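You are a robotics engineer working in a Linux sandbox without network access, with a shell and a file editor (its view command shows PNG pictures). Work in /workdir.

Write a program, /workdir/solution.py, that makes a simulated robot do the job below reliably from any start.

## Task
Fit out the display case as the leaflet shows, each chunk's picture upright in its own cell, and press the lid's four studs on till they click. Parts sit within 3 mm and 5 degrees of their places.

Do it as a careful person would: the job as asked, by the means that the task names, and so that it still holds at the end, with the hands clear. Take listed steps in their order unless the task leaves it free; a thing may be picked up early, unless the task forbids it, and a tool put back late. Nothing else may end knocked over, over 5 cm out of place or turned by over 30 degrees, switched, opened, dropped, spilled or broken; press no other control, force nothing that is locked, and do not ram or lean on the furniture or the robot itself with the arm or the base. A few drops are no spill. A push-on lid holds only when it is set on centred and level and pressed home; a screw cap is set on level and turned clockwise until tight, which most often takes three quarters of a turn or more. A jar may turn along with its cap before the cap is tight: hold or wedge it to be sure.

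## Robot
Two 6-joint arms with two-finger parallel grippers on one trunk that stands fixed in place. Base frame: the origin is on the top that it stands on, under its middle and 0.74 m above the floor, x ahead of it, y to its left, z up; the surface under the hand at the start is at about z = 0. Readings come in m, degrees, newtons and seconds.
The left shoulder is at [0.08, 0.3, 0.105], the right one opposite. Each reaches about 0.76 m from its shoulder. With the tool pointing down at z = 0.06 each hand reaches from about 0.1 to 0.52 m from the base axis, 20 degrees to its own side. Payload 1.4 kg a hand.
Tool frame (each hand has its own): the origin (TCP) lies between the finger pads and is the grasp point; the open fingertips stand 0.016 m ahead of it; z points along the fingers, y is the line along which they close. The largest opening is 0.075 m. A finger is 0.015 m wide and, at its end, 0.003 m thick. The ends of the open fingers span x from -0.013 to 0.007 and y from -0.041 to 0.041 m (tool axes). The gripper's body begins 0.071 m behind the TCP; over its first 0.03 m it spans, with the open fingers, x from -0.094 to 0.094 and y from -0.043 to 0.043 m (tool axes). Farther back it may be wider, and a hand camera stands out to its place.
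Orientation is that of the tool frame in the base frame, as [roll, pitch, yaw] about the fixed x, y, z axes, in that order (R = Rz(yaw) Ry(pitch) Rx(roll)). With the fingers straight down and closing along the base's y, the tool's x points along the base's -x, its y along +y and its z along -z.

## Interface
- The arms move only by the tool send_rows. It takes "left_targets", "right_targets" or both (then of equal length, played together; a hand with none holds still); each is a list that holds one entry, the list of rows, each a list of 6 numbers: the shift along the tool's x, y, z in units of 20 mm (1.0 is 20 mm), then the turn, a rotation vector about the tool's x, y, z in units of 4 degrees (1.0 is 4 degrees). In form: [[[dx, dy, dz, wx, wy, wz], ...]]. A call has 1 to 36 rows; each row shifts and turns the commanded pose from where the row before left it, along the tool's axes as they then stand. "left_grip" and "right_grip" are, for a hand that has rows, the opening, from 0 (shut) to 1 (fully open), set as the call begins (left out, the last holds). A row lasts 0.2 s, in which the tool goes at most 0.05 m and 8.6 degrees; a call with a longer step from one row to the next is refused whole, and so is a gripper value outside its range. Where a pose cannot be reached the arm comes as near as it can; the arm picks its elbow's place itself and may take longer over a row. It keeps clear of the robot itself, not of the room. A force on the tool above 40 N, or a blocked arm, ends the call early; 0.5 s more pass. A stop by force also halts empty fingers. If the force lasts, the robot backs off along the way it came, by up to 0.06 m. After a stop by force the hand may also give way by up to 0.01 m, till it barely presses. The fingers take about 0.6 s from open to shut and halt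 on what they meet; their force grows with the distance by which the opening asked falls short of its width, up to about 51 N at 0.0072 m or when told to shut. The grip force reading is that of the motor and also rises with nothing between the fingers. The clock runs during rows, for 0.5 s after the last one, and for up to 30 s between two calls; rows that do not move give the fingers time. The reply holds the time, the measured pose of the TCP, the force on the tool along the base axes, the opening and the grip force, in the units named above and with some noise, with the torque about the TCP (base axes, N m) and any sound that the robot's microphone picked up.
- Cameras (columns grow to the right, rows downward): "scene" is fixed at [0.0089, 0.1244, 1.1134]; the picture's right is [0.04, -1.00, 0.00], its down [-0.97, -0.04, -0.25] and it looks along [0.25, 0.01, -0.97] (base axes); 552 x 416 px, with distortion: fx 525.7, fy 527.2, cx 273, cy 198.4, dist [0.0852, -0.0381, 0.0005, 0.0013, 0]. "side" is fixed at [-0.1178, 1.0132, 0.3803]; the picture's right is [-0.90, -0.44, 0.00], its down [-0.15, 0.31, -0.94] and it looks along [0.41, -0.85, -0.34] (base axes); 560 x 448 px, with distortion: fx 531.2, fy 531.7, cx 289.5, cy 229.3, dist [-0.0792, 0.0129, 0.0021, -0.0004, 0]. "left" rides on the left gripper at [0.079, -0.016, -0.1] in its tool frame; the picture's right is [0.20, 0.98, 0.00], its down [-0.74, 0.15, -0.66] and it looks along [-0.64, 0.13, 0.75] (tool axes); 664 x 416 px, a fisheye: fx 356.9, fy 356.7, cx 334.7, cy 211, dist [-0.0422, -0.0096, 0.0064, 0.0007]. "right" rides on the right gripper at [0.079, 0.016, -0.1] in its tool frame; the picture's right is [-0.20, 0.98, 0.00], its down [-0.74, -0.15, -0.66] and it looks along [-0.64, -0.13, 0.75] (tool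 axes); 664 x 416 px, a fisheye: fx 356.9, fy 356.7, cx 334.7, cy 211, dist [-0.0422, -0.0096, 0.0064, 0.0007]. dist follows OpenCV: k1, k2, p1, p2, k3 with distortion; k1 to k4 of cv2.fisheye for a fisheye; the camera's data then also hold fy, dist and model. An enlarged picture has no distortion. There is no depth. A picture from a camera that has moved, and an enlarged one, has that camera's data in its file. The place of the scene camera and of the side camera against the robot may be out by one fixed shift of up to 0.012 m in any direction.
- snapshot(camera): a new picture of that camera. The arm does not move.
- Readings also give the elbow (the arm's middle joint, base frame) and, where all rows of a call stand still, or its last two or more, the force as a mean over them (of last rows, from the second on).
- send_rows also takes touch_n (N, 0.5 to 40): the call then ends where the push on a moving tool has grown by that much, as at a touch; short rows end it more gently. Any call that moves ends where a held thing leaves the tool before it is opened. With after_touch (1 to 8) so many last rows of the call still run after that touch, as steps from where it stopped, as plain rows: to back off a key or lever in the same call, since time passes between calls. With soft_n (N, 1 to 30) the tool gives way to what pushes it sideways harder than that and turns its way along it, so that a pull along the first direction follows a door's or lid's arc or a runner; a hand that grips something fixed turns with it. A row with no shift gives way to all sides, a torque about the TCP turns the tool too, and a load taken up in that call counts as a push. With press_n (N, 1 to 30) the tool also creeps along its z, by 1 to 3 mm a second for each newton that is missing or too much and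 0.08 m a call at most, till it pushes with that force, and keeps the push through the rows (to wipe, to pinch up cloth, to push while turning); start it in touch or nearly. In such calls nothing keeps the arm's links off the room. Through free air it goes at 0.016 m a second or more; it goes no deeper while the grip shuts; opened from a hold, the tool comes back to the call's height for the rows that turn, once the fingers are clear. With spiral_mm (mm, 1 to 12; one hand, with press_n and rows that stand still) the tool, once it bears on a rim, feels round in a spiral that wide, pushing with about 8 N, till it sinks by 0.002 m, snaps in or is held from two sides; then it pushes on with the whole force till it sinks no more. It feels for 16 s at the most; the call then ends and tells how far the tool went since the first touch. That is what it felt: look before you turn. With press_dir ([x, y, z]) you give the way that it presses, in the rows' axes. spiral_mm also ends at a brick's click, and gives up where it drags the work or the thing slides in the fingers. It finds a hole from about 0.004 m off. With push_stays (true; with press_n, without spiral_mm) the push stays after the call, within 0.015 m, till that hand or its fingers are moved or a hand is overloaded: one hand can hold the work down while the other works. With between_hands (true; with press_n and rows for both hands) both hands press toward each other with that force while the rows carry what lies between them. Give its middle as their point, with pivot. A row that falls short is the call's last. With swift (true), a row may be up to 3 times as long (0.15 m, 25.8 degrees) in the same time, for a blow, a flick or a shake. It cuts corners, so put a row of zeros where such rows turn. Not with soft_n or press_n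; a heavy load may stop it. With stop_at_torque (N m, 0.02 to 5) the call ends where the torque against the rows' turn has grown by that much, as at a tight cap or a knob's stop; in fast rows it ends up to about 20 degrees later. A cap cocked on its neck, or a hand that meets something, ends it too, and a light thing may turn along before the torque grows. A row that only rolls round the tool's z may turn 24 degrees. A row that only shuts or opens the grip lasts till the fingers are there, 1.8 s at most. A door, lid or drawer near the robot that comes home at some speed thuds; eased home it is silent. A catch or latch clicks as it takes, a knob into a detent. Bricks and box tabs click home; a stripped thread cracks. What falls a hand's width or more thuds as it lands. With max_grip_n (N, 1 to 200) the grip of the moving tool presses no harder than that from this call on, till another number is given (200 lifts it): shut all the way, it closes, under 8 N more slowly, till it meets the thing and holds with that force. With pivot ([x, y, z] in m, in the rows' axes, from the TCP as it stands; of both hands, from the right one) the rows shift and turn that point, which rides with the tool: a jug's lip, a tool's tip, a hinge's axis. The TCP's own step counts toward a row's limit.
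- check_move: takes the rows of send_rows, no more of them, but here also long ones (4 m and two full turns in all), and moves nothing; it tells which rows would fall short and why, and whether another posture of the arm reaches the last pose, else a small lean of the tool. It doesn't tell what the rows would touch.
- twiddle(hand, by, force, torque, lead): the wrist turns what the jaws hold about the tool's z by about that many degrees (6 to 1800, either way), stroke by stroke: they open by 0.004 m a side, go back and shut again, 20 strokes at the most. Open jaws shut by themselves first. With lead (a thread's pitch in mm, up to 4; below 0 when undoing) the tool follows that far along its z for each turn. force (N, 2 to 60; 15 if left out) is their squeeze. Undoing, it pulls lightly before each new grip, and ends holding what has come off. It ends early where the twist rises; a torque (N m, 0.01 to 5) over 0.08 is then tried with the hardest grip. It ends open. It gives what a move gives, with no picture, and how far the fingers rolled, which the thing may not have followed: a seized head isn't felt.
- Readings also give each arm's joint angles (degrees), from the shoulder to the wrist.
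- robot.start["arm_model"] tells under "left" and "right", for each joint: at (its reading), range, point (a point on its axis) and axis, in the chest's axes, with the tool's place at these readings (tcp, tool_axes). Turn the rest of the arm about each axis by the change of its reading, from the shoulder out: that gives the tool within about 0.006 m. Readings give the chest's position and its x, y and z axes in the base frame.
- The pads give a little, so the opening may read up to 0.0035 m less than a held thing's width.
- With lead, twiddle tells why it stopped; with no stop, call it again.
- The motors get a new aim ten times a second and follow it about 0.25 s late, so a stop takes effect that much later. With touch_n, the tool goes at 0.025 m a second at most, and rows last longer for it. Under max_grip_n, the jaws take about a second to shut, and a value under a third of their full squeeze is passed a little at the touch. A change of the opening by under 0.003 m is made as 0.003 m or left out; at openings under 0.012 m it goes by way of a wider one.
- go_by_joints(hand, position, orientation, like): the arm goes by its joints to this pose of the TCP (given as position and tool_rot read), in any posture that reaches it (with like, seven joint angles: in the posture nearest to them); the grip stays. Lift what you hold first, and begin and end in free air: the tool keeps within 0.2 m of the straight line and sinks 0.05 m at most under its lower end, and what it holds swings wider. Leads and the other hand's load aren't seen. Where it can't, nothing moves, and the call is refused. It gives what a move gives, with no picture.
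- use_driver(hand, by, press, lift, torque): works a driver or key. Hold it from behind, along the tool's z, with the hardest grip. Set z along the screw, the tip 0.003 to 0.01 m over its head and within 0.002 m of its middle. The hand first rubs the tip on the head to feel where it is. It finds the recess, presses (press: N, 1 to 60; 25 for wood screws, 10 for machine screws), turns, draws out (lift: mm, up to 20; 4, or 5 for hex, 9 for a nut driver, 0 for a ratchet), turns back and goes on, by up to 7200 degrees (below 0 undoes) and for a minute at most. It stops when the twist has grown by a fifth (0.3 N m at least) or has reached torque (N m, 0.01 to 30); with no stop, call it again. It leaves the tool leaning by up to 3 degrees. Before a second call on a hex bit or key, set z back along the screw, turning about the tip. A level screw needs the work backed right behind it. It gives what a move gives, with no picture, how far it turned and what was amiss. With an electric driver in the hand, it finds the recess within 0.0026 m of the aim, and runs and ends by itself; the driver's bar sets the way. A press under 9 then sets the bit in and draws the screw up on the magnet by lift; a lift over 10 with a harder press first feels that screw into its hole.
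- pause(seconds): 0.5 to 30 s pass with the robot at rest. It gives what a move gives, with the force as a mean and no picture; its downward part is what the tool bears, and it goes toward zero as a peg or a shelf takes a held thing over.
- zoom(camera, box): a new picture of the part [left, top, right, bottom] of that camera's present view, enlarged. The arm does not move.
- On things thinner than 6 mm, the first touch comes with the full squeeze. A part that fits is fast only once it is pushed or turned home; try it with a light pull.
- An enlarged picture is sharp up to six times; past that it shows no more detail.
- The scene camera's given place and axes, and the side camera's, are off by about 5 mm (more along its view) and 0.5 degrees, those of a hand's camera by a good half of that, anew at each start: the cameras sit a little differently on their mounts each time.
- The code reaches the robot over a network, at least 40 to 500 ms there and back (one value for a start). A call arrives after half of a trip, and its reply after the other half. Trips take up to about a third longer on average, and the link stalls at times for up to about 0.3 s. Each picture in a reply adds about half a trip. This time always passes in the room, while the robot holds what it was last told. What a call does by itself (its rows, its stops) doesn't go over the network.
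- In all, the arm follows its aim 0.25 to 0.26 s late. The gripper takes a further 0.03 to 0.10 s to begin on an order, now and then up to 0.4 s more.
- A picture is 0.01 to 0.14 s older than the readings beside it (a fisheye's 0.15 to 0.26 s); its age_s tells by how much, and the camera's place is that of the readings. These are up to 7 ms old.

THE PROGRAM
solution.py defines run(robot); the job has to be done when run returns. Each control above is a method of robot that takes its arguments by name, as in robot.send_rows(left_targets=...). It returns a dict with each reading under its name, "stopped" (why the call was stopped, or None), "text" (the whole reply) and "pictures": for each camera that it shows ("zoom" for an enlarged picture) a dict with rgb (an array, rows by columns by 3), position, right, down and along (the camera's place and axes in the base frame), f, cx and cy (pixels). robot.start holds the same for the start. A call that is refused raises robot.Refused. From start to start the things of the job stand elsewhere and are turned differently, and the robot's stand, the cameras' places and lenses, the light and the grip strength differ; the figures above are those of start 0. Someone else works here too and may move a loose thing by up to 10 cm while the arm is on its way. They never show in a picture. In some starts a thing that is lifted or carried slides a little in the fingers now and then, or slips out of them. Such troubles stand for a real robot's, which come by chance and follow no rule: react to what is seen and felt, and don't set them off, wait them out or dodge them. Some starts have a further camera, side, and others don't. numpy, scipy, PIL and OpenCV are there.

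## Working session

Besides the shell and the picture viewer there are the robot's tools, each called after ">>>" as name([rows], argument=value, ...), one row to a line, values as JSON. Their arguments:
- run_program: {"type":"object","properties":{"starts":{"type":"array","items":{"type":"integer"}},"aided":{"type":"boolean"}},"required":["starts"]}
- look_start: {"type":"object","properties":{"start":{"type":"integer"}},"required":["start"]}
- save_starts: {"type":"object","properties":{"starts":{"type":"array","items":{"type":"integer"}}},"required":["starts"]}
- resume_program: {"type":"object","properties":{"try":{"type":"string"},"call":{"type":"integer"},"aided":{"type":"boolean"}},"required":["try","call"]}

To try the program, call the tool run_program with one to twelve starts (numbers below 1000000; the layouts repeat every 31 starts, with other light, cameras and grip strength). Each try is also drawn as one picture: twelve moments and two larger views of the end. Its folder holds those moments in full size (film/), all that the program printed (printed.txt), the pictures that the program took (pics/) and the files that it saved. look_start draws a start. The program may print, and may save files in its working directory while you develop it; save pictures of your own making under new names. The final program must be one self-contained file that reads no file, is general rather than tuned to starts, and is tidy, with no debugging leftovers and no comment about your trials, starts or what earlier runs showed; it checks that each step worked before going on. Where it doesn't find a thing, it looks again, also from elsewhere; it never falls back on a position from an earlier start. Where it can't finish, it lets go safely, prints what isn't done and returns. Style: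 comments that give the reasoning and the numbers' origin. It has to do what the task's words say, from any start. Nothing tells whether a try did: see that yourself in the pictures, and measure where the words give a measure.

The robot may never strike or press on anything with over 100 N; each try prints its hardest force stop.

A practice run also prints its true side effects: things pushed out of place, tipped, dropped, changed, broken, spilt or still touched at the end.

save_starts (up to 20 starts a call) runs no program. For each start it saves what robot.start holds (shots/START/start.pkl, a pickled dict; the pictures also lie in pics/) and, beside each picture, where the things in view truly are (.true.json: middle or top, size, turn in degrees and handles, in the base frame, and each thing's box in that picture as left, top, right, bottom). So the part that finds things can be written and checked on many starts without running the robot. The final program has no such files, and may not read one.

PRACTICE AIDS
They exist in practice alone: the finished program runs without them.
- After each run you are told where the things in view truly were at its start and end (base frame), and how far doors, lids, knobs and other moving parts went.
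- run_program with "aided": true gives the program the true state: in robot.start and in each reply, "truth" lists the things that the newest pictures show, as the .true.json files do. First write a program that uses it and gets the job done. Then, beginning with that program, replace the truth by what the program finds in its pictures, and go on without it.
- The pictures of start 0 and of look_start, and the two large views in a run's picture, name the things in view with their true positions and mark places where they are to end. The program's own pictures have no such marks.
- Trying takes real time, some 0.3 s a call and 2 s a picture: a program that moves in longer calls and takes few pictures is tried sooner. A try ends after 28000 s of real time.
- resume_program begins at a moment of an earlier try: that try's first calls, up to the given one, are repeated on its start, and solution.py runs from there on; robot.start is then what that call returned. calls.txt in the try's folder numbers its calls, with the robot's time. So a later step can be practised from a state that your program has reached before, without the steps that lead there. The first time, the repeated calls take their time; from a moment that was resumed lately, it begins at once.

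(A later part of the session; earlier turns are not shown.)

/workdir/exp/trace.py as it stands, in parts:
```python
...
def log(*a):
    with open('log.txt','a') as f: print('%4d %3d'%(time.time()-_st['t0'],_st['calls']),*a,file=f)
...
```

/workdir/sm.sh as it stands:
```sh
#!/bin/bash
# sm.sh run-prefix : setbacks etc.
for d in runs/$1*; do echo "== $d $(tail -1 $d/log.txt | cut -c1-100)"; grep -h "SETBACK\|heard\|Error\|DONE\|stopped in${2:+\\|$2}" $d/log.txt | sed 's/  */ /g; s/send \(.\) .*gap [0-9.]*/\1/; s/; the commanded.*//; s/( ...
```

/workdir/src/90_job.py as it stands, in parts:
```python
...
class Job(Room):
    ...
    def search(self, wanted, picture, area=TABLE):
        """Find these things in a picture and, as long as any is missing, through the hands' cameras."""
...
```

```bash
cd /workdir && ./sm.sh 039_start97 "LEFT\|inspected" 60; ./sm.sh 039_start95 "" 30
```

```text
== runs/039_start97 1626 569 DONE
 414 71 LEFT long divider [-1.4 -0.7 0.5 -0.5 0.3 0. ] max 1.4 TRUE [ 0. 0. 14.5] yaw 0 tilt 0
 478 93 LEFT short divider 1 [-0.7 1.4 1.3 2.2 -0.4 -0. ] max 1.8 TRUE [-1. 0. 14.5] yaw 0 tilt 0
 544 117 LEFT short divider 2 [-0.7 1.4 0.8 2.4 -0.4 -0.1] max 1.5 TRUE [ 0. -0. 14.5] yaw 0 tilt 0
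 613 140 LEFT short divider 3 [-0.4 0.2 0.9 0.1 -0.4 0. ] max 1.3 TRUE [ 0. 0. 14.5] yaw 0 tilt 0
 686 177 LEFT red chunk [-0.7 2.3 0. -0. 0. 0.1] max 2.3 TRUE [-0. 2. 10.5] yaw 0 tilt 0
 686 177 SETBACK#1 the red chunk does not sit in its place @ install place check_seated
 718 197 LEFT red chunk [ 0.5 1.4 0. -0. 0. 0.4] max 1.5 TRUE [ 1. 1. 10.5] yaw 0 tilt 0
 792 233 LEFT yellow chunk [ 1. 0.2 0. 0. -0. -0.3] max 1.1 TRUE [ 1. 0. 10.5] yaw 0 tilt 0
 843 256 LEFT blue chunk [-0.5 -1.1 0. -0. -0. 0.1] max 1.2 TRUE [-1. -1. 10.5] yaw 0 tilt 0
 919 293 LEFT pink chunk [-0.8 0.6 0. 0. 0. -0.2] max 0.9 TRUE [-1. 1. 10.5] yaw 0 tilt 0
 974 318 LEFT green chunk [ 0.2 0.5 0. 0. 0. -0. ] max 0.5 TRUE [ 1. -0. 10.5] yaw 0 tilt 0
1014 342 LEFT black chunk [ 1.4 -0.4 0. 0. -0. 0.3] max 1.5 TRUE [ 1. -0. 10.5] yaw 1 tilt 0
1064 368 LEFT orange chunk [-0.5 0.5 0. 0. -0. -0.7] max 0.7 TRUE [-0. 1. 10.5] yaw 0 tilt 0
1098 388 LEFT purple chunk [-0.6 0. 0. 0. -0. 0.1] max 0.7 TRUE [-1. 1. 10.5] yaw 0 tilt 0
1104 391 inspected red chunk [ 0.55 1.48 0. -0. -0. 0.31]
1104 391 inspected yellow chunk [ 0.95 0.2 0.01 0. -0. -0.42]
1104 391 inspected pink chunk [-0.86 0.38 0. -0. 0. -0.33]
1104 391 inspected green chunk [0.13 0.42 0. 0. 0. 0.04]
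1104 391 inspected black chunk [ 1.19 -0.42 0.01 0. -0. 0.51]
1104 391 inspected orange chunk [-0.49 0.44 0. 0. 0. -0.91]
1104 391 inspected purple chunk [-0.83 0.01 0. 0. -0. 0.23]
1109 393 inspected blue chunk [-0.58 -1.09 0. -0. -0. 0.13]
1257 438 LEFT lid [-0. -0. 11.5 0. 0. 0. ] max 11.5 TRUE [ 0. 0. 12.5] yaw 1 tilt 0
1362 466 l stopped in row 7 (left hand): it sank and bears again, or is held from two sides
1376 468 l heard: snap
1405 473 LEFT stud 1 [-0.5 -0.3 3.6 1.3 -1.1 -0. ] max 3.9 TRUE [-0.8 -2.1 9.5] yaw 20 tilt 0
1462 501 l heard: snap
1479 506 LEFT stud 2 [ 0.2 0.3 2.3 -0.1 -0.5 -0.1] max 2.4 TRUE [-158.4 -49.8 -30.5] yaw 54 tilt 0
1526 530 l heard: snap
1548 535 LEFT stud 3 [-0.6 -0.6 2.3 -0.4 0.1 0. ] max 2.4 TRUE [-0.8 0.2 9.5] yaw 53 tilt 0
1600 562 l heard: snap
1622 567 LEFT stud 4 [ 0.4 -0.7 1.5 -1.2 0.1 0.1] max 1.7 TRUE [ 0.6 128.4 9.5] yaw 5 tilt 0
1626 569 DONE
== runs/039_start95 1727 612 DONE
 235 65 r stopped in row 10 (right hand): the held thing left the tool
 235 65 SETBACK#1 the right arm was held up @ install place fetch take withdraw move follow
 312 95 r stopped in row 29 (right hand): the held thing left the tool
 312 95 SETBACK#2 the right arm was held up @ install place bring travel follow
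1188 467 r stopped in row 1 (right hand): the force on the tool passed its limit at 51 N 
1287 501 l stopped in row 7 (left hand): it sank and bears again, or is held from two sides
1299 503 l heard: snap stops so far: 1, the hardest at 51 N
1466 537 r heard: snap stops so far: 1, the hardest at 51 N
1727 612 DONE
```

```bash
cd /workdir && awk '$1>=1110 && $1<=1410' runs/039_start97/log.txt | grep -v "in hand\|fit#.* \(stud\|lid\|pin\)" | sed 's/ sd .*//; s/  */ /g; s/_grip//' | cut -c1-170 | head -120
```

```text
1111 394 send l 15 {} [303.2 337.2 164.2] F [-0.12, 0.19, 0.97] gap 0.075 
1113 395 send r 11 {'right': 0.53} [ 534.9 -341.9 105.2] F [-2.38, 0.15, -1.08] gap 0.039 
1115 397 send r 8 {} [ 552.6 -331.8 44.1] F [-0.07, 0.05, 0.55] gap 0.039 
1117 399 send r 7 {} [ 556.2 -332.2 20.8] F [0.87, -0.19, 0.49] gap 0.039 
1118 400 send r 4 {} [ 555.4 -332.2 19.9] F [1.21, -0.08, 0.67] gap 0.039 
1118 400 at grasp [-0.31 -0.59 0.63 -0.13 -0.12 -0.14]
1119 401 send r 5 {'right': 0.0} [ 554.8 -332.9 19.6] F [2.54, -0.3, 2.14] gap 0.0213 
1122 402 send r 10 {} [ 531.8 -335.5 91.9] F [0.59, 0.16, -3.52] gap 0.0213 
1127 403 send r 18 {} [280.2 52.5 97.6] F [0.31, 0.91, -1.88] gap 0.0213 
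1128 404 fit#267 case right 1 share 0.76 n 544 d [ 1.67 0.28 3.89 0.41 -0.19 -0.26]
1132 405 send r 15 {} [284.3 57.4 77. ] F [0.3, 1.5, -2.4] gap 0.0213 
1133 406 fit#269 case right 1 share 0.69 n 497 d [-1. 0.91 2.38 0.22 -0.02 0.11]
1133 406 fit#270 case right 1 share 0.70 n 500 d [-1.03 0.84 2.43 0.16 -0. 0.12]
1133 406 line up [-2.43 0.91 16.02 0.23 0.39 -0.47] 3.043843691845738
1136 407 send r 14 {} [282.3 58.8 79.6] F [-0.2, 2.0, -3.3] gap 0.0213 
1138 408 fit#272 case right 1 share 0.75 n 552 d [-0.41 -0.61 0.9 0.01 0.09 -0. ]
1138 408 line up [-0.67 -1.67 18.17 -0.38 0.21 -0.18] 2.1347474023791224
1141 409 send r 14 {} [282. 57.6 79.3] F [-0.6, 0.1, -2.4] gap 0.0213 
1142 410 fit#274 case right 1 share 0.74 n 550 d [-0.09 -0.23 0.68 0.01 0.08 -0.05]
1142 410 line up [-0.28 -0.66 17.49 -0.12 -0.05 -0.02] 0.719853703785564
1144 411 send r 4 {} [281.2 55.9 74.3] F [1.84, 2.07, -1.68] gap 0.0213 
1156 412 send r 36 {} [283.1 59.2 69.9] F [-0.2, 0.3, 2.2] gap 0.0213 
1156 412 shallow [-1.59 -2.7 8.72 -0.7 0.11 0.04]
1165 413 send r 21 {'press_n': 4} [282.7 59.8 70. ] F [0.09, 0.36, 2.72] gap 0.0213 
1166 414 fit#276 case right 1 share 0.65 n 465 d [-0.52 0.03 -0.08 -0.12 0.05 0.03]
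1166 414 fit#277 case right 1 share 0.65 n 466 d [-0.54 0. -0.06 -0.18 0.06 0.03]
1166 414 after wiggle [-1.78 -3.4 8.9 -1.04 0.45 0.07]
1168 415 send r 6 {} [282.1 57. 86.2] F [-0.19, -0.66, -3.58] gap 0.0213 
1169 416 fit#279 case right 1 share 0.75 n 551 d [ 0.8 0.01 0.65 0.03 -0.01 0.03]
1172 417 send r 14 {} [281.9 56.7 81.4] F [0.7, 0.6, -3.2] gap 0.0213 
1173 418 fit#281 case right 1 share 0.75 n 553 d [-0.36 0.23 0.62 0.08 0.13 -0.04]
1173 418 line up [-0.37 0.29 19.36 -0.06 0.11 -0.12] 0.6113831480438342
1175 419 send r 4 {} [282.2 56.7 77.3] F [0.25, 0.07, -1.65] gap 0.0213 
1185 420 send r 36 {} [283. 60.8 70.1] F [-0.3, -2.1, -0.5] gap 0.0213 
1185 420 shallow [-1.69 -4.31 8.73 -0.82 0.37 0.14]
1194 421 send r 21 {'press_n': 4} [283.3 60.9 69.9] F [-1.33, -1.39, 1.14] gap 0.0213 
1195 422 fit#283 case right 1 share 0.64 n 462 d [ 0.4 -0.4 -0.2 -0.14 0.04 -0.1 ]
1195 422 fit#284 case right 1 share 0.65 n 467 d [ 0.39 -0.44 -0.19 -0.19 0.06 -0.1 ]
1195 422 after wiggle [-1.66 -4.98 8.88 -1.39 0.54 0.2 ]
1197 423 send r 6 {} [282.3 59.4 86.8] F [-1.48, -1.93, -3.29] gap 0.0213 
1199 424 fit#286 case right 1 share 0.74 n 517 d [-0.32 0.43 0.5 0.05 0.02 0.15]
1202 425 send r 14 {} [282.6 55.2 79.3] F [-1.1, -0.5, -2.8] gap 0.0213 
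1203 426 fit#288 case right 1 share 0.70 n 507 d [ 0.45 -0.25 0.43 0.05 0.08 -0.13]
1203 426 line up [-0.41 1.68 17.34 0.31 0.1 -0.01] 1.7026476057480922
1207 427 send r 14 {} [281.2 56.8 78.5] F [1.6, 1.1, -2.1] gap 0.0213 
1208 428 fit#290 case right 1 share 0.70 n 527 d [-0.66 0.04 0.31 -0.02 0.06 0.04]
1208 428 line up [ 0.46 0.18 16.55 0.19 0.14 -0.01] 0.5156488778300488
1209 429 send r 4 {} [282.4 56.6 76.2] F [0.36, 1.25, -2.06] gap 0.0213 
1222 430 send r 36 {} [283.4 59.2 70.2] F [-0.9, -2.2, -2.0] gap 0.0213 
1222 430 shallow [-1.88 -2.58 8.71 -0.78 0.3 -0.48]
1234 431 send r 21 {'press_n': 4} [284.6 59.7 59.1] F [-0.4, -0.5, 1.17] gap 0.0213 
1235 432 fit#292 case right 1 share 0.72 n 505 d [-0.16 -0.17 -0.12 -0.02 0.17 0.06]
1235 432 after wiggle [-3.23 -3.25 -2.14 -1.13 0.38 -0.51]
1241 433 send r 7 {'press_n': 12} [285. 59.2 58.2] F [-0.47, -0.26, 9.77] gap 0.0213 
1248 434 send r 7 {'press_n': 4.29} [284.4 59.7 58.6] F [-0.93, -1.55, 3.25] gap 0.0213 
1254 435 send r 7 {'press_n': 1.53} [284.2 59.9 59. ] F [-1.15, -2.09, 0.97] gap 0.0213 
1255 436 send r 5 {'right': 0.53} [284.3 59.6 58.7] F [0.37, 0.41, 0.82] gap 0.0402 
1256 437 send r 7 {} [282.5 55.2 99.9] F [-0.13, 0.22, -0.87] gap 0.0402 
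1257 438 fit#294 case right 1 share 0.74 n 529 d [-0.06 -0.07 0.65 0.06 0.05 0.03]
1257 438 LEFT lid [-0. -0. 11.5 0. 0. 0. ] max 11.5 TRUE [ 0. 0. 12.5] yaw 1 tilt 0
1258 438 plan stud 1 at [ 0.45 0.24 -0. ] taking 0.00 direct 0.01 left tilt 0 None
1260 439 send r 16 {} [ 294.9 -344.8 162.9] F [0.01, 0.07, 0.96] gap 0.0402 
1263 440 send l 23 {'left': 0.43} [445.7 238.7 103.6] F [-1.77, 0.84, -0.97] gap 0.0324 
1265 442 send l 8 {} [442.7 238.8 36.4] F [0.53, -0.19, 0.82] gap 0.0324 
1267 445 send l 6 {} [447.1 237.3 15.7] F [0.05, 0.49, 0.46] gap 0.0324 
1268 446 send l 4 {} [445.6 238.3 14.3] F [1.28, -0.28, 0.28] gap 0.0324 
1268 446 at grasp [-0.56 -0.29 1.42 -0.19 -0.19 -0.02]
1270 447 send l 5 {'left': 0.0} [444.2 239.2 13.3] F [1.17, -0.28, -0.09] gap 0.0147 
1272 448 send l 11 {} [445.1 238.8 100.3] F [0.02, 0.1, -0.87] gap 0.0147 
1274 449 send l 6 {} [419.2 142.4 102.5] F [-0.41, 0.05, 0.13] gap 0.0147 
1276 450 fit#300 case left 1 share 0.84 n 449 d [ 0.68 2.74 -0.01 0.1 0.06 0.28]
1279 452 send l 5 {} [420.7 144.7 82.4] F [-0.42, -0.04, 0.2] gap 0.0147 
1280 453 fit#303 case left 1 share 0.88 n 420 d [ 0.89 0.32 -0.22 -0.06 -0.04 0.18]
1286 455 send l 15 {} [422.4 144.8 63.6] F [-1.3, 0.2, -1.3] gap 0.0147 
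1287 456 fit#306 case left 1 share 0.86 n 319 d [ 0.13 -0.28 0.34 -0.16 -0. -0.15]
1289 457 line up [ 1.28 0.21 11.44 -0.13 -0.05 0.05] 1.2945198719624573
1294 458 send l 14 {} [420.9 145.4 65.5] F [-1.8, 0.9, -0.9] gap 0.0147 
1295 459 fit#309 case left 1 share 0.85 n 317 d [-0.48 -0.34 0.68 -0.18 0.05 -0.13]
1297 460 line up [ 0.01 1.16 13.33 -0.16 -0.04 0.14] 1.1754483311805115
1301 461 send l 14 {} [420.9 145.4 65.1] F [0.7, -0.1, -0.6] gap 0.0147 
1302 462 fit#312 case left 1 share 0.85 n 322 d [ 0.65 0.75 0.24 -0.09 0. 0.11]
1303 463 line up [ 0.1 0.8 13.14 -0.11 0.04 0.16] 0.7926057352234942
1304 464 send l 4 {} [420. 144.7 63.7] F [-0.44, 0.34, 0.32] gap 0.0147 
1308 465 send l 7 {'press_n': 3} [419.9 145.1 59.7] F [-0.24, 0.02, 3.0] gap 0.0147 
1308 465 touch [-0.81 0.39 7.85 -0.04 0.14 -0.13]
1362 466 send l 7 {'press_n': 8, 'spiral_mm': 6} [419.7 141.9 54.1] F [-1.29, -0.38, 8.21] gap 0.0147 stopped in row 7 (left hand): it sank and bears again, or is held fr
1368 467 send l 7 {'press_n': 2.86} [419.8 142. 54. ] F [0.26, -0.14, 3.52] gap 0.0147 
1368 467 sought [ 0.33 -1.87 2.73 3.11 -0.99 0.26]
1376 468 send l 7 {'press_n': 20} [419.5 143.4 50.7] F [-1.67, -1.38, 16.56] gap 0.0147 heard: snap
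1384 469 send l 7 {'press_n': 7.14} [419.8 143.2 51.4] F [-3.19, 1.15, 8.66] gap 0.0147 
1393 470 send l 7 {'press_n': 2.55} [423.3 135.5 55. ] F [-2.55, 0.83, 5.03] gap 0.015 
1399 471 send l 5 {'left': 0.43} [420.9 137.7 52.4] F [-1.61, -1.06, 3.59] gap 0.0318 
1404 472 send l 8 {} [417.2 140.4 95. ] F [-0.08, 0.08, -0.84] gap 0.0318 
1405 473 fit#315 case left 1 share 0.73 n 336 d [ 2.55 -5.66 -0.36 0. 0.06 -1.48]
1405 473 LEFT stud 1 [-0.5 -0.3 3.6 1.3 -1.1 -0. ] max 3.9 TRUE [-0.8 -2.1 9.5] yaw 20 tilt 0
1405 473 plan stud 2 at [ 0.38 -0.06 -0. ] taking 0.38 direct 0.48 left tilt 10 None
1406 474 send r 5 {} [ 298.7 -303.9 158.7] F [0.08, 0.14, 0.8] gap 0.0402 
1407 475 send l 9 {'left': 0.43} [356.9 -59.9 100.3] F [-1.58, 2.51, -0.71] gap 0.0318 
1410 477 send l 8 {} [368.7 -53.4 36.2] F [-0.62, 0.04, 0.62] gap 0.0318 
```

```bash
cd /workdir && awk '$1>=1160 && $1<=1215' runs/039_start95/log.txt | grep -v "in hand\|fit#.* \(stud\|pin\)" | sed 's/ sd .*//; s/  */ /g; s/_grip//' | cut -c1-200 | head -60; grep -c "heard" runs/039_start95/log.txt; cat runs/039_start95/printed.txt | tail -3
```

```text
1162 461 send r 14 {} [ 329.1 -197.7 70.3] F [0.7, 0.0, -1.4] gap 0.0213 
1163 462 fit#368 case right 1 share 0.80 n 396 d [ 0.39 0.02 0.12 -0.15 -0.07 0.03]
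1163 462 fit#369 lid right 1 share 0.88 n 148 d [-0.03 -0.01 0.01 -0. -0. -0.01]
1163 462 line up [-0.45 -0.12 16.84 0.07 0.05 0.12] 0.6103428387058407
1164 463 send r 4 {} [ 329.3 -197.5 67.8] F [0.08, -0.07, -1.84] gap 0.0213 
1173 464 send r 36 {} [ 329.5 -197.7 59.4] F [1.1, 0.4, -1.7] gap 0.0213 
1173 464 shallow [-0.53 -0.82 6.09 -0.15 0.03 0.05]
1185 465 send r 21 {'press_n': 4} [ 329.5 -197.5 54.4] F [-0.17, -0.1, 1.59] gap 0.0213 
1186 466 fit#370 case right 1 share 0.92 n 451 d [-0.31 -0.05 -0.09 -0.08 0. -0.05]
1186 466 fit#371 lid right 1 share 0.87 n 150 d [-0.21 0.08 0.01 0.16 0.14 0.01]
1186 466 after wiggle [-0.12 -0.8 1.19 0.02 -0.05 0.05]
1188 467 send r 7 {'press_n': 12} [ 333.8 -195.9 55.3] F [0.9, 0.1, 1.0] gap 0.0213 stopped in row 1 (right hand): the force on the tool passed its limit at 51 N (the readings are from after the stop)
1191 468 send r 7 {'press_n': 4.29} [ 333.7 -195.5 55.3] F [0.98, 0.35, 2.58] gap 0.0213 stops so far: 1, the hardest at 51 N
1195 469 send r 7 {'press_n': 1.53} [ 333.6 -195.5 55.4] F [0.57, 0.06, 0.42] gap 0.0213 stops so far: 1, the hardest at 51 N
1196 470 send r 5 {'right': 0.53} [ 331. -196.5 55.5] F [-1.39, -0.27, -0.36] gap 0.0403 stops so far: 1, the hardest at 51 N
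1197 471 send r 7 {} [ 329.6 -202.7 100.5] F [-0.54, 0.48, -0.98] gap 0.0403 stops so far: 1, the hardest at 51 N
1198 472 fit#372 case right 1 share 0.80 n 452 d [-0.05 -6.58 -0.16 -0.48 -0.05 0.44]
1198 472 surprise 5.832721565919025
1198 472 surprise 4.955125337155597
1198 472 surprise 3.594835161812816
1198 472 fit#373 lid right 1 share 0.87 n 200 d [ 1.46 -0.59 -0.56 -0.24 -0.38 0.1 ]
1198 472 fit#374 lid right 1 share 0.33 n 67 d [-8.43 8.41 -0.19 0.04 -0.03 -0.08]
1198 472 LEFT lid [ 0. -0. 11.5 0. 0. 0. ] max 11.5 TRUE [ 1.2 0.8 12.5] yaw 0 tilt 0
1199 472 plan stud 1 at [ 0.45 0.16 -0. ] taking 0.00 direct 0.00 left tilt 0 None
1201 473 send r 21 {} [ 298.5 -353.1 161.7] F [0.27, 0.22, 1.06] gap 0.0403 stops so far: 1, the hardest at 51 N
1204 474 send l 19 {'left': 0.43} [444.3 146.5 110.4] F [-2.32, 1.05, -1.08] gap 0.0316 stops so far: 1, the hardest at 51 N
1206 476 send l 8 {} [441.3 145.6 42.5] F [-0.11, 0.02, 0.42] gap 0.0316 stops so far: 1, the hardest at 51 N
1209 479 send l 6 {} [441.4 139.9 20.1] F [-0.08, 0.08, 0.54] gap 0.0316 stops so far: 1, the hardest at 51 N
1210 480 send l 4 {} [442.6 144.4 18.7] F [-1.43, 0.33, 0.22] gap 0.0316 stops so far: 1, the hardest at 51 N
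1210 480 at grasp [-0.39 -0.46 1.08 -0.11 -0.16 -0.16]
1212 481 send l 5 {'left': 0.0} [442.9 145.4 18.4] F [0.16, -0.23, 0.12] gap 0.0146 stops so far: 1, the hardest at 51 N
5
The display case is fitted out and its studs have clicked.
```

```bash
cd /workdir && cat ev.sh; cat exp/e5*.py | head -120; cat src/65_arm.py
```

```text
#!/bin/bash
for d in runs/$1*; do echo "== $d $(tail -2 $d/log.txt | tr '\n' ' ' | sed 's/.*  *\([0-9]* DONE\)/\1/' | cut -c1-120)"; grep -h "DROP\|SETB\|dragged\|heard\|stopped in${2:+\\|$2}" $d/log.txt | sed 's/  */ /g; s/^ *[0-9]* //; s/send \(.\) .*gap [0-9.]*/\1/; s/; the commanded.*//; s/ install place//; s/divider//; s/\(\.[0-9]\)[0-9]\([] ]\)/\1\2/g; s/ x \[[^]]*\]//' | awk '{k=$0; sub(/^ *[0-9]+ (SETBACK#[0-9]+)?/,"",k); if(k!=p && !(p~/DROP/ && k~/held up|thud/) && k!~/^ *. heard: thud *$/)print; if(k!~/thud/)p=k}' | cut -c1-140 | head -${3:-25}; done
import traceback
_run=run
def run(robot):
    try: _run(robot); log('DONE')
    except Exception: log(traceback.format_exc())
# ---------------------------------------------------------------- moving an arm

CARRY_HEIGHT = 0.105        # of the tool: a held part then passes 2 cm or more over the case and its lid


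class Setback(Exception):
    """A step did not go as planned."""


def over(T, rise):
    """Where the tool waits before it goes to T: straight up by rise, then back along its own axis."""
    back = np.maximum(CARRY_HEIGHT - T[..., 2, 3] - rise, 0.015)
    result = T.copy()
    result[..., :3, 3] += rise * UP - back[..., None] * T[..., :3, 2]
    return result


class Arm:
    """Takes true poses and sends the commands that lead there. The true joint angles are the read
    ones plus a fixed offset, a sag in step with the joint's load, and the gears' play."""

    OFFSET_SD = np.array([1.2, 1.2, 1.2, 1.5, 2.0, 2.0]) * DEG
    SAG, SAG_SD = np.array([0, 0.04, 0.3, 0.6, 0.5, 0]) * DEG, np.array([0, 0.08, 0.15, 0.3, 0.4, 0]) * DEG   # per N m
    PLAY_SD = np.array([0.12, 0.05, 0.06, 0.12, 0.16, 0.13]) * DEG
    ROW = np.repeat([0.02, 4 * DEG], 3)         # the units of send_rows

    def __init__(self, robot, side, belief):
        self.robot, self.side, self.belief = robot, side, belief
        self.error = np.array([np.zeros(6), self.SAG, np.zeros(6)])
        belief.admit(self, np.diag(np.r_[self.OFFSET_SD, self.SAG_SD, self.PLAY_SD] ** 2))
        self.camera = Frame(belief, self, MOUNTS[side], spread([1.5 * MM, 1.5 * MM, 4 * MM], 0.35 * DEG))
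        self.q, self.load, self.clicks, self.shunned = None, None, 0, []
        self.take(robot.start)
        self.command = self.reading

    def take(self, reply):
        roll, pitch, yaw = np.array(reply[self.side + "_tool_rot"]) * DEG
        self.reading = pose(reply[self.side + "_position"], about(2, yaw) @ about(1, pitch) @ about(0, roll))
        self.gap, self.reply = reply[self.side + "_finger_gap"], reply
        heard = str(reply.get("heard"))
        self.clicks += heard.count("snap") + heard.count("click") - heard.count("pop")      # a stud pops as it comes off
        q = joints_for(self.side, self.reading, beyond=1.0)
        if self.q is not None:      # a joint that moves by more than its play may come to rest anywhere in it
            moved = np.abs(q - self.q)
            keep = np.exp(-0.02 - moved / (0.5 * DEG))
            self.error[2] *= keep
            drift = (0.08 * DEG) ** 2 * moved
            self.belief.loosen(self, np.diag(np.r_[drift, np.zeros(6), (1 - keep ** 2) * self.PLAY_SD ** 2]),
                               np.r_[np.ones(12), keep])
        self.q = q

    def has_lost_load(self):
        return self.load is not None and self.gap < self.load.lie.width[0] - 2 * MM

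    def loosen(self, angle):
        self.belief.loosen(self, np.diag(np.r_[np.full(6, angle ** 2), np.zeros(12)]))

    def loads(self, q):
        """Gravity's torque on each joint, less that of a middling posture; the masses are rough guesses."""
        near = q + np.vstack([np.zeros(6), 1e-5 * np.eye(6)])
        height = skeleton(self.side, near)[..., 2] @ [0.65, 1.1, 0.9, 0.4]
        height += tool_pose(self.side, near)[:, 2] @ [-0.0445, 0, -0.09, 1]
        return 9.81 * (height[0] - height[1:]) / 1e-5 - [0, 7.4, 5.6, 0, 0, 0]

    def misreading(self, q):
        return self.error[0] + self.error[1] * self.loads(q) + self.error[2]

    @property
    def joints(self):
        return self.q + self.misreading(self.q)

    @property
    def T(self):
        return tool_pose(self.side, self.joints)

    def locate(self):
        T, *near = tool_pose(self.side, self.joints + np.vstack([np.zeros(6), 1e-4 * np.eye(6)]))
        each = np.array([as_six(inverse(T) @ N) for N in near]).T / 1e-4
        J = np.zeros((6, len(self.belief.cov)))
        J[:, self.span] = np.c_[each, each * self.loads(self.q), each]
        return T, J

    def correct(self, change):
        self.error += change.reshape(3, 6)

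    def strain(self, T):
        """How near to its limits the arm is at these poses; infinite where it cannot get there."""
        q = joints_for(self.side, T) - self.error[0]
        spare = np.minimum(q - LOWEST, HIGHEST - q).min(-1)
        slack = (UPPER_ARM + FOREARM) * (1 - np.cos((q[..., 2] - FOREARM_BEND) / 2))
        cost = (np.maximum([1.2 - spare / (9 * DEG), 3 - spare / DEG, 2 - slack / 0.016], 0) ** 2).sum(0)
        for posture in self.shunned:
            cost = cost + 6 * np.exp(-np.abs(q + self.error[0] - posture).max(-1) / (5 * DEG))
        return np.where((spare > 0) & (slack > 3 * MM), cost, np.inf)

    def allows(self, *poses):
        """Ask if the robot would go to those of these poses that lie near its own body, from which it keeps
        further than I do. Shun any that it would not."""
        for T in poses:
            if min(length(T[:2, 3] - place[:2]) for place in [*BASES.values(), 0 * UP]) > 0.19:
                continue
            q = joints_for(self.side, T)
            row = as_six(inverse(self.command) @ self.commands_for([q])[0]) / self.ROW
            if "no clear posture" in self.robot.check_move(**{self.side + "_targets": [[row.tolist()]]})["text"]:
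                trace("refused", self.side, q / DEG)
                self.shunned.append(q)
                return False
        return True

    def solids(self, q=None):
        """The arm as (shape, pose) pairs, to tell what it hides and what it stands in the way of."""
        q = self.joints if q is None else q
        cube = block((-1, 1), (-1, 1), (-1, 1)) @ about(2, -q[0])
        lumps = [centre + cube * radius for centre, radius in zip(*limb_balls(self.side, q))]
        limbs = [[BASES[self.side] + 0.04 * cube, lumps[3]], lumps[4:8], lumps[7:]]
        return [(Shape([(np.vstack(limb), HIDING) for limb in limbs]), np.eye(4)),
                (hand_shape(round(self.gap, 3)), tool_pose(self.side, q))]

    def send(self, commands, gap=None, **options):
        """Run through these commanded poses, one row each. Tells why the robot stopped early, if it did."""
        if gap is not None:
            options[self.side + "_grip"] = float(np.clip(gap / WIDEST, 0, 1))
        for first in range(0, len(commands), 36):
            poses = [self.command, *commands[first:first + 36]]
            rows = [(as_six(inverse(A) @ B) / self.ROW).tolist() for A, B in zip(poses, poses[1:])]
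            self.take(self.robot.send_rows(**{self.side + "_targets": [rows]}, **options))
            self.command = poses[-1]
            trace("send", self.side, len(rows), options, self.reply)
            if self.reply["stopped"] or "press_n" in options:
                self.command = self.reading
                return self.reply["stopped"]
        return None

    def commands_for(self, path):
        return tool_pose(self.side, np.array([q - self.misreading(q) for q in path]))

    def commands_near(self, poses):
        """Commands for true poses close by, which keep the strain that the joints are under now."""
        here, *commands = self.commands_for(joints_for(self.side, np.array([self.T, *poses]), beyond=1.0))
        return [advanced(T, apart(here, self.command)) for T in commands]

    def commands_along(self, path, step, rest=2):
        """Rows along a fine path of true joint angles, easing in and out, with some still rows at the end."""
        poses = self.commands_for(path)
        lag = apart(poses[0], self.command)
        changes = np.array([apart(A, B) for A, B in zip(poses, poses[1:])])
        effort = np.maximum(np.linalg.norm(changes[:, :3], axis=1) / step, np.linalg.norm(changes[:, 3:], axis=1) / (7 * DEG))
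        effort = np.r_[0, np.cumsum(effort + 1e-9)]
        count = int(effort[-1] + 2.0)
        pace = np.minimum(np.minimum(np.arange(count) + 1, count - np.arange(count)), 2.5)
        commands = []
        for done in np.cumsum(pace) / pace.sum():
            at = np.interp(done * effort[-1], effort, np.arange(len(poses)))
            k = min(int(at), len(changes) - 1)
            commands.append(advanced(poses[k], (at - k) * changes[k] + (1 - done) * lag))
        return commands + commands[-1:] * rest

    def straight(self, *goals):
        """Joint angles along straight lines of the tool through these poses."""
        corners = [self.T, *goals]
        poses = [advanced(A, share * apart(A, B)) for A, B in zip(corners, goals) for share in np.linspace(0, 1, 6)]
        if np.isnan(joints_for(self.side, goals[-1])).any():
            raise Setback("out of reach")
        return joints_for(self.side, np.array(poses), beyond=1.0)

    def follow(self, path, step=0.04, gap=None, free=True):
        """Go along a path that should meet nothing; free: it ends touching nothing, too."""
        stopped = self.send(self.commands_along(path, step), gap)
        short = length(apart(self.reading, self.command)[:3])
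        if free or short > 0.02:
            self.command = self.reading         # from here on, steps count from where the arm came to rest
        if stopped or short > 0.02:
            self.shunned.append(path[-1])
            raise Setback(f"the {self.side} arm was held up")

    def move(self, *goals, step=0.015, gap=None, free=True):
        self.follow(self.straight(*goals), step, gap, free)

    def withdraw(self, rise):
        """Go straight up and then back along the tool; near the arm's limits, a little inward or outward too."""
        inward = unit((BASES[self.side] - self.T[:3, 3]) * [1, 1, 0])
        aside = np.array([0, 0.015, -0.015, 0.03, -0.03, 0.05])
        goals = np.array([shifted(over(self.T, rise), far * inward) for far in aside])
        self.move(shifted(self.T, rise * UP), goals[np.argmin(self.strain(goals) + 300 * np.abs(aside))], step=0.012)

    def settle(self, goal, gap=None):
        """Go to a nearby pose exactly. Friction leaves a joint up to a third of a degree off its
        command; a shiver that dies away brings it to the middle of that band."""
        commands = self.commands_along(self.straight(goal), 0.015, rest=0)
        q = joints_for(self.side, commands[-1])
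        swing = np.linspace(0.6, 0.1, 10) * (-1) ** np.arange(10) * DEG
        shiver = tool_pose(self.side, q + np.outer(swing, [1, 0.7, -1, 1, 1, 1]))
        if self.send(commands + list(shiver) + commands[-1:] * 2, gap):
            raise Setback(f"the {self.side} arm was held up")
        self.command = self.reading

    def grip(self, gap):
        for _ in range(3):      # a stop by force halts the fingers where they are, as if they held something
            if not self.send([self.command] * 5, gap):
                break
```

```bash
cd /workdir && cat > jolt.py <<'E'
import re,glob,sys,numpy as np
tot={}
for f in sorted(glob.glob('runs/%s*/log.txt'%sys.argv[1])):
    prev=None; part=''
    for l in open(f):
        m=re.search(r'plan (.*?) at',l)
        if m: part=m.group(1)
        m=re.search(r"^\s*(\d+)\s+(\d+) send (.) (\d+) (\{.*?\}) \[(.*?)\] F \[(.*?)\] gap ([0-9.]+)(.*)",l)
        if m:
            p=np.array(m.group(6).split(),float); o=eval(m.group(5)); n=int(m.group(4))
            kind=re.sub(r' ?\d|.* (?=chunk|divider)','',part)
            if prev is not None and ('press_n' in o and n==7 and 'spiral_mm' not in o):
                k=(kind,o['press_n'],float(m.group(8))>0); tot[k]=tot.get(k,0)+1
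                d=p-prev
                if np.hypot(*d[:2])>4.5: print(f[5:-8],m.group(2),part,o,d.round(1),m.group(8),m.group(9)[:70])
            elif 'passed its limit' in l: print(f[5:-8],m.group(2),part,o,n,m.group(8),m.group(9)[:90])
            prev=p
print({k:v for k,v in tot.items() if v>20})
E
python3 jolt.py '03[0-9]'
```

```text
{}
```

```bash
cd /workdir && grep -m3 "press_n" runs/039_start97/log.txt; sed -i 's/send (.) (\\d+) (\\{.\*?\\}) \\\[/send (.)\\s+(\\d+)\\s+(\\{.*?\\})\\s+\\[/; s/(\\d+)\\s+(\\d+) send/(\\d+)\\s+(\\d+)\\s+send/' jolt.py; python3 jolt.py '03[0-9]'
```

```text
 346  52   send l 21 {'press_n': 4} [300.1  72.9  62.7] F [1.13, 0.4, 5.55] gap 0.0054 
 355  55   send l 15 {'press_n': 6} [295.7  80.4  63.1] F [1.89, -1.23, 6.02] gap 0.0054 
 358  56   send l 7 {'press_n': 2.14} [295.5  80.4  63.3] F [1.24, -0.64, 3.35] gap 0.0054 
031_start22 246 stud 2 {'press_n': 1.5} [-8.3  1.3  0.1] 0.0148  
031_start6 63 stud 2 {'press_n': 1.5} [ 0.6 -9.5 -3.5] 0.0146  
031_start6 157 stud 2 {'press_n': 1.5} [-4.6 -2.6  0.4] 0.0146  
031_start6 322 stud 2 {'press_n': 1.5} [-6.5 -0.6 -0.1] 0.0146  
031_start7 168 stud 2 {'press_n': 1.5} [ 6.4 -8.8 -3.6] 0.0148  
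031_start7 291 stud 2 {'press_n': 1.5} [ 5.8 -8.9 -2.6] 0.0148  
031_start9 283 stud 2 {'press_n': 1.5} [ 6.8 -9.3 -5.9] 0.0145  
032_start4 514 stud 2 {'press_n': 1.5} [1.7 4.3 0.8] 0.0148  
032_start5 428 stud 1 {'press_n': 1.5} [5.3 2.5 1. ] 0.0144  
032_start6 454 stud 3 {'press_n': 1.5} [4.9 3.  1.7] 0.015  
032_start6 463 stud 4 {} 6 0.032  stopped in row 5 (left hand): the force on the tool passed its limit at 45 N (the reading
033_start57 490 stud 2 {'press_n': 20} [-0.6 -6.6 -2.8] 0.0148  
034_start62 62 short divider 1 {'left_grip': 0.0} 5 0.0064  stopped in row 1 (left hand): the force on the tool passed its limit at 40 N (the reading
034_start62 485 stud 2 {'press_n': 30} [  3.1 -12.7 -11. ] 0.0   stops so far: 1, the hardest at 40 N
034_start62 496 stud 2 {'press_n': 30} [ 16.6  -7.9 -25.7] 0.0   stops so far: 1, the hardest at 40 N
034_start62 497 stud 2 {'press_n': 10.71} [  4.8  -2.5 -11.9] 0.0   stops so far: 1, the hardest at 40 N
035_start6 108 lid {'left_grip': 0.0} 5 0.0272  stopped in row 1 (left hand): the force on the tool passed its limit at 40 N (the reading
035_start68 82 lid {} 4 0.04  stopped in row 4 (left hand): the force on the tool passed its limit at 42 N (the reading
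036_start73 45  {'right_grip': 1.0} 18 0.0746  stopped in row 18 (right hand): the force on the tool passed its limit at 46 N (the readi
037_start81 588 stud 3 {'press_n': 2.86} [ 5.3 -3.1  0.5] 0.015  
037_start81 633 stud 4 {'press_n': 2.86} [ 2.3 -7.3  0.1] 0.015  
037_start84 216 short divider 3 {'left_grip': 0.0} 5 0.0064  stopped in row 1 (left hand): the force on the tool passed its limit at 40 N (the reading
039_start90 398 stud 1 {'press_n': 2.86} [3.2 4.6 0.4] 0.0147  
039_start90 412 stud 1 {'press_n': 2.86} [ 4.3 -2.1 -0.5] 0.0147  
039_start90 430 stud 1 {'press_n': 2.86} [ 4.4 -2.   0.5] 0.0147  
039_start93 463 stud 2 {'press_n': 30} [  4.7 -13.2 -10.1] 0.0  
039_start93 478 stud 2 {'press_n': 10.71} [ 11.4  -6.4 -11.5] 0.0  
039_start93 492 stud 2 {'press_n': 30} [ 11.2  -6.5 -19.8] 0.0  
039_start93 493 stud 2 {'press_n': 10.71} [  4.7  -2.  -11. ] 0.0  
039_start95 467 lid {'press_n': 12} [4.3 1.6 0.9] 0.0213  stopped in row 1 (right hand): the force on the tool passed its limit
039_start97 470 stud 1 {'press_n': 2.55} [ 3.5 -7.7  3.6] 0.015  
{('stud', 3, True): 395, ('stud', 1.5, True): 110, ('divider', 12, True): 271, ('divider', 1.5, True): 48, ('chunk', 2, True): 861, ('lid', 12, True): 70, ('stud', 20, True): 248, ('stud', 4, False): 130, ('stud', 30, False): 150, ('divider', 4.29, True): 223, ('divider', 1.53, True): 223, ('lid', 4.29, True): 59, ('lid', 1.53, True): 59, ('stud', 2.86, True): 109, ('stud', 7.14, True): 202, ('stud', 2.55, True): 202, ('stud', 10.71, False): 138, ('stud', 3.83, False): 138, ('divider', 2.14, True): 32}
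```

```bash
cd /workdir && cat > jolt2.py <<'E'
import re,glob,sys,numpy as np
R={}
for f in sorted(glob.glob('runs/%s*/log.txt'%sys.argv[1])):
    prev=None; part=''; last=None
    for l in open(f):
        m=re.search(r'plan (.*?) at',l)
        if m: part=m.group(1)
        m=re.search(r"^\s*(\d+)\s+(\d+)\s+send (.)\s+(\d+)\s+(\{.*?\})\s+\[(.*?)\] F \[(.*?)\] gap ([0-9.]+)(.*)",l)
        if m:
            p=np.array(m.group(6).split(),float); o=eval(m.group(5)); n=int(m.group(4)); F=np.array(eval(m.group(7)))
            kind=re.sub(r' ?\d|.* (?=chunk|divider)','',part)
            k=None
            if 'press_n' in o and n==7 and 'spiral_mm' not in o: k=(kind,o['press_n'])
            elif last and any('grip' in x for x in o): k=(kind,-last[1])
            if k and prev is not None: d=p-prev; R.setdefault(k,[]).append([np.hypot(*d[:2]),d[2],np.hypot(*F[:2]),F[2]])
            prev=p; last=k if k and k[1]>0 else None
np.set_printoptions(precision=1,suppress=True,linewidth=200)
for k in sorted(R):
    a=np.array(R[k])
    if len(a)>20: print(k,len(a),'lat',np.percentile(a[:,0],[50,90,99,100]),'dz',np.percentile(a[:,1],[0,5,50,95,100]),'Fl',np.percentile(a[:,2],[50,99]),'Fz',np.percentile(a[:,3],[1,50,99]))
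E
python3 jolt2.py '03[3-9]'; awk '$2>=455 && $2<=510' runs/039_start93/log.txt | grep -v "in hand\|fit#" | sed 's/ sd .*//; s/  */ /g; s/_grip//' | cut -c1-150 | head -70
```

```text
('chunk', -2) 580 lat [0.3 0.9 7.4 8.7] dz [-1.9 -1.1 -0.2  0.4  1.7] Fl [0.5 3.5] Fz [-0.2  0.7  6.2]
('chunk', 2) 700 lat [0.5 1.  1.5 3. ] dz [-7.6 -4.3 -2.   0.   2.9] Fl [0.4 2. ] Fz [0.1 2.1 3.3]
('divider', -1.53) 223 lat [0.5 1.2 1.6 2.2] dz [-2.6 -1.5 -0.5  0.1  0.4] Fl [0.6 2.2] Fz [-0.2  0.5  2.3]
('divider', 1.53) 223 lat [0.2 0.5 0.8 0.9] dz [-0.6 -0.1  0.2  0.6  1. ] Fl [1.1 3.4] Fz [1.7 2.5 3.4]
('divider', 2.14) 32 lat [0.2 0.5 0.9 1.1] dz [-1.4 -0.5  0.2  0.4  1.3] Fl [0.7 1.7] Fz [0.2 3.1 3.7]
('divider', 4.29) 223 lat [0.2 0.5 1.1 1.2] dz [0.2 0.3 0.4 0.8 1.1] Fl [0.9 3.1] Fz [4.5 5.5 6.7]
('divider', 12) 223 lat [0.3 0.6 1.1 2.4] dz [-6.3 -2.3 -0.7 -0.3 -0.1] Fl [1.4 3.9] Fz [10.3 11.9 13. ]
('lid', -1.53) 59 lat [0.9 2.4 3.5 3.8] dz [-1.7 -1.   0.1  0.7  1.6] Fl [1.  3.5] Fz [-0.9  0.3  4.1]
('lid', 1.53) 59 lat [0.2 0.4 0.8 0.9] dz [-0.4 -0.1  0.2  0.9  2. ] Fl [2.  5.6] Fz [-0.5  0.4  1.6]
('lid', 4.29) 59 lat [0.3 0.7 1.5 2. ] dz [-0.4  0.1  0.5  1.2  1.6] Fl [2.  4.6] Fz [2.4 3.1 4.3]
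('lid', 12) 59 lat [0.3 0.6 2.8 4.6] dz [-2.1 -1.7 -0.7 -0.3  0.9] Fl [1.8 3.8] Fz [ 5.3  9.4 10.9]
('stud', -2.55) 202 lat [ 0.5  5.  11.  11. ] dz [-4.2 -2.5 -0.8  0.8  1.4] Fl [0.8 2.8] Fz [-0.3  0.8  4.5]
('stud', 2.55) 202 lat [0.2 0.4 1.5 8.5] dz [-0.4  0.   0.4  0.9  3.6] Fl [2.1 4.9] Fz [2.8 3.8 5. ]
('stud', 2.86) 109 lat [0.4 3.5 6.1 7.7] dz [-1.2 -0.3  0.1  0.7  1.1] Fl [1.6 5.2] Fz [3.1 3.9 4.8]
('stud', 3) 252 lat [0.5 1.1 1.6 1.9] dz [-9.3 -8.7 -6.4  0.2  0.5] Fl [0.5 2. ] Fz [0.3 1.9 4.7]
('stud', 3.83) 138 lat [0.3 0.6 1.5 1.8] dz [0.1 0.3 0.8 1.5 2.3] Fl [2.5 5. ] Fz [4.5 5.5 7.3]
('stud', 4) 118 lat [0.8 1.3 1.9 1.9] dz [-8.6 -7.8 -5.4 -3.7 -2.4] Fl [0.6 2.2] Fz [2.1 3.3 4.1]
('stud', 7.14) 202 lat [0.4 0.7 1.  1.1] dz [0.2 0.6 1.2 2.2 3. ] Fl [2.7 6.1] Fz [ 6.2  8.6 10. ]
('stud', 10.71) 138 lat [ 2.4  2.7  5.3 13.1] dz [-11.9   3.3   6.1   6.9   7.8] Fl [4.  6.7] Fz [ 6.3 14.8 15.9]
('stud', 20) 202 lat [0.7 1.4 1.9 6.6] dz [-7.6 -4.3 -2.7 -1.8 -0.8] Fl [3.4 8.4] Fz [15.9 18.  20.1]
('stud', 30) 138 lat [ 2.6  3.1 13.7 18.4] dz [-25.7  -9.6  -8.   -5.2  -4.5] Fl [4.5 6.7] Fz [16.2 23.2 27.1]
1247 455 LEFT stud 2 [ 1.3 0.1 2.3 -0.2 -0.3 0.2] max 2.3 TRUE [-0.7 1.5 11.5] yaw -24 tilt 0
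1250 456 send l 22 {'left': 0.0} [506.9 52.9 99.7] F [0.94, -0.1, 0.13] gap 0.0 
1253 458 send l 15 {} [511.2 50.8 79.9] F [-3.2, 0.4, -0.4] gap 0.0 
1256 460 send l 14 {} [508.4 51.8 75. ] F [1.7, -0.3, 0.4] gap 0.0 
1262 462 send l 7 {'press_n': 4} [507.9 50.7 72.6] F [2.47, 0.84, 4.08] gap 0.0 
1262 462 thumb [-1.45 -0.57 3.6 -0.28 0.33 0.09]
1270 463 send l 7 {'press_n': 30} [512.6 37.5 62.5] F [-0.65, 4.39, 16.04] gap 0.0 
1275 464 send l 7 {'press_n': 10.71} [512.9 37.5 64.6] F [-2.01, 3.85, 14.1] gap 0.0 
1281 465 send l 7 {'press_n': 3.83} [512.5 39.3 66.8] F [-2.01, 0.74, 7.15] gap 0.0 
1284 466 send l 6 {} [510. 47.6 85.2] F [-2.79, 0.61, -0.52] gap 0.0 
1284 466 SETBACK#1 the stud 2 did not click @ install press_home
1287 467 send l 23 {'left': 0.0} [507. 52.1 95.4] F [0.84, -0.67, -0.06] gap 0.0 
1290 469 send l 15 {} [507.5 55.1 74.3] F [2.8, -1.4, -0.2] gap 0.0 
1294 471 send l 14 {} [507.9 51.6 79. ] F [-0.7, 0.0, 0.0] gap 0.0 
1298 473 send l 7 {'press_n': 4} [507.8 52.3 70.5] F [1.2, -0.72, 3.59] gap 0.0 
1298 473 thumb [ 1. 0.46 3.19 -0.34 -0.32 -0.11]
1303 474 send l 7 {'press_n': 30} [508.5 51.9 61.2] F [-4.87, 2.39, 20.96] gap 0.0 
1308 475 send l 7 {'press_n': 10.71} [510.3 51.2 67.6] F [-5.67, 2.95, 14.92] gap 0.0 
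1316 476 send l 7 {'press_n': 3.83} [509.4 51. 69.9] F [-4.15, 2.37, 6.89] gap 0.0 
1321 477 send l 7 {'press_n': 30} [510.6 50.7 59.9] F [-5.36, 3.01, 21.94] gap 0.0 
1328 478 send l 7 {'press_n': 10.71} [522. 44.3 48.4] F [0.58, 0.04, 6.73] gap 0.0 
1333 479 send l 7 {'press_n': 3.83} [522.3 44.8 48.5] F [1.24, -0.63, 5.04] gap 0.0 
1340 480 send l 5 {} [512.3 50.5 71.1] F [-2.42, 0.92, -0.25] gap 0.0 
1340 480 SETBACK#2 the stud 2 did not click @ install press_home
1343 481 send l 7 {} [505.9 53.3 110.8] F [0.57, -0.23, -0.72] gap 0.0 
1345 482 send l 4 {'left': 0.0} [506.3 52.7 99.8] F [2.64, -1.46, 0.6] gap 0.0 
1348 484 send l 15 {} [506.7 51.4 76.8] F [1.5, -1.7, -0.2] gap 0.0 
1353 486 send l 14 {} [507. 51. 76.5] F [-2.2, 0.9, -1.0] gap 0.0 
1358 488 send l 7 {'press_n': 4} [506.9 51.3 71.1] F [1.36, -0.74, 3.45] gap 0.0 
1358 488 thumb [-0. -0.75 3.68 -0.37 -0.33 0.04]
1364 489 send l 7 {'press_n': 30} [507.3 50.8 60.6] F [-4.65, 2.66, 20.41] gap 0.0 
1370 490 send l 7 {'press_n': 10.71} [509.3 49.6 67.8] F [-6.02, 2.92, 15.32] gap 0.0 
1376 491 send l 7 {'press_n': 3.83} [508.8 50.1 69.5] F [-4.07, 2.46, 6.48] gap 0.0 
1382 492 send l 7 {'press_n': 30} [520. 43.6 49.7] F [-3.17, 1.75, 16.81] gap 0.0 
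1390 493 send l 7 {'press_n': 10.71} [524.7 41.6 38.7] F [2.62, -1.05, 6.06] gap 0.0 
1397 494 send l 7 {'press_n': 3.83} [525.1 42.1 38.8] F [1.84, -0.64, 4.85] gap 0.0 
1403 495 send l 6 {} [514.9 46.8 62.2] F [-1.53, 0.86, -0.69] gap 0.0 
1403 495 SETBACK#3 the stud 2 did not click @ install press_home
1406 496 send l 7 {} [504.6 52.9 100.1] F [0.36, -0.26, -0.69] gap 0.0 
1407 497 send l 4 {'left': 0.0} [506.8 51.8 101.9] F [-2.98, 1.29, -1.13] gap 0.0 
1411 499 send l 15 {} [506.5 52.7 74.3] F [-1.5, 1.3, -0.5] gap 0.0 
1414 501 send l 14 {} [506.7 52.7 74.8] F [-1.7, 0.8, -1.0] gap 0.0 
1419 503 send l 7 {'press_n': 4} [506.2 53.1 70.9] F [0.59, -0.4, 3.81] gap 0.0 
1419 503 thumb [-0.45 -0.08 3.67 -0.07 0.04 -0.1 ]
1424 504 send l 7 {'press_n': 30} [506.3 53.5 61.4] F [-4.57, 2.53, 21.08] gap 0.0 
1430 505 send l 7 {'press_n': 10.71} [507.3 51.9 68.2] F [-5.96, 2.89, 15.43] gap 0.0 
1436 506 send l 7 {'press_n': 3.83} [506.6 52.7 69.5] F [-4.19, 2.62, 6.16] gap 0.0 
1441 507 send l 7 {'press_n': 30} [506.9 52.8 60.5] F [-5.49, 3.1, 22.03] gap 0.0 
1446 508 send l 7 {'press_n': 10.71} [507.7 51.6 68.1] F [-5.65, 2.9, 15.91] gap 0.0 
1451 509 send l 7 {'press_n': 3.83} [507.1 52.4 70. ] F [-3.82, 1.97, 5.91] gap 0.0 
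1454 510 send l 5 {} [507.2 52. 94.5] F [-3.05, 1.66, -0.95] gap 0.0 
1454 510 SETBACK#4 the stud 2 did not click @ install press_home
```

```bash
cd /workdir && awk '$2>510' runs/039_start93/log.txt | grep "press_n': [23]0\|thumb\|SETB\|plan\|heard" | sed 's/ sd .*//; s/  */ /g; s/_grip//' | cut -c1-130 | head -50; echo; for d in runs/03[3-9]*; do a=$(grep -c "press_n': 30" $d/log.txt); b=$(grep "press_n': 30" $d/log.txt | grep -c "heard"); [ $a != $b ] && echo $d $a $b; done; awk '$2<=455 && $2>=395' runs/039_start93/log.txt | grep "press_n': [23]0\|thumb\|SETB\|plan\|heard" | sed 's/ sd .*//; s/  */ /g; s/_grip//' | cut -c1-130
```

```text
1466 517 thumb [-0.33 -0.15 3.83 -0.15 -0.28 0.08]
1471 518 send l 7 {'press_n': 30} [506.5 53.4 61.4] F [-4.97, 2.47, 20.35] gap 0.0 
1487 521 send l 7 {'press_n': 30} [506.7 53.2 60.1] F [-5.81, 3.26, 22.35] gap 0.0 
1498 524 SETBACK#5 the stud 2 did not click @ install press_home
1510 531 thumb [-0.3 1.03 3.63 0.14 -0.08 -0.11]
1516 532 send l 7 {'press_n': 30} [505.9 53.7 61.5] F [-4.77, 2.77, 20.62] gap 0.0 heard: snap
1526 535 plan stud 3 at [ 0.38 0.61 -0. ] taking 0.26 direct 0.60 left tilt 10 None
1579 558 send l 7 {'press_n': 20} [500.2 183.8 53.6] F [-3.57, -3.78, 17.22] gap 0.0147 
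1614 570 thumb [-0.56 1.75 3.9 0.48 0.02 -0.07]
1619 571 send l 7 {'press_n': 30} [498.6 187. 61.6] F [-5.3, -4.24, 21.25] gap 0.0 heard: snap
1763 642 SETBACK#6 the stud 4 was not found @ install place fetch find_again
1816 679 plan stud 4 at [ 0.42 0.45 -0. ] taking 0.01 direct 0.01 left tilt 0 None
1864 705 send l 7 {'press_n': 20} [221.8 163. 56.1] F [1.47, 2.9, 18.99] gap 0.0149 heard: snap

runs/034_start62 5 3
runs/039_start88 33 1
runs/039_start93 12 3
1112 410 send l 7 {'press_n': 20} [236.7 44.5 58. ] F [-2.1, -1.82, 18.83] gap 0.0149 
1143 422 thumb [-0.49 -0.3 4.05 -0.16 -0.17 0.1 ]
1151 423 send l 7 {'press_n': 30} [230.7 40. 69.3] F [3.18, 0.2, 24.23] gap 0.0 heard: snap
1167 426 plan stud 2 at [0.11 0.56 0. ] taking 1.29 direct 1.97 left tilt 25 None
1222 450 send l 7 {'press_n': 20} [504.3 54.1 52.6] F [-3.25, 1.72, 16.75] gap 0.0147 
```

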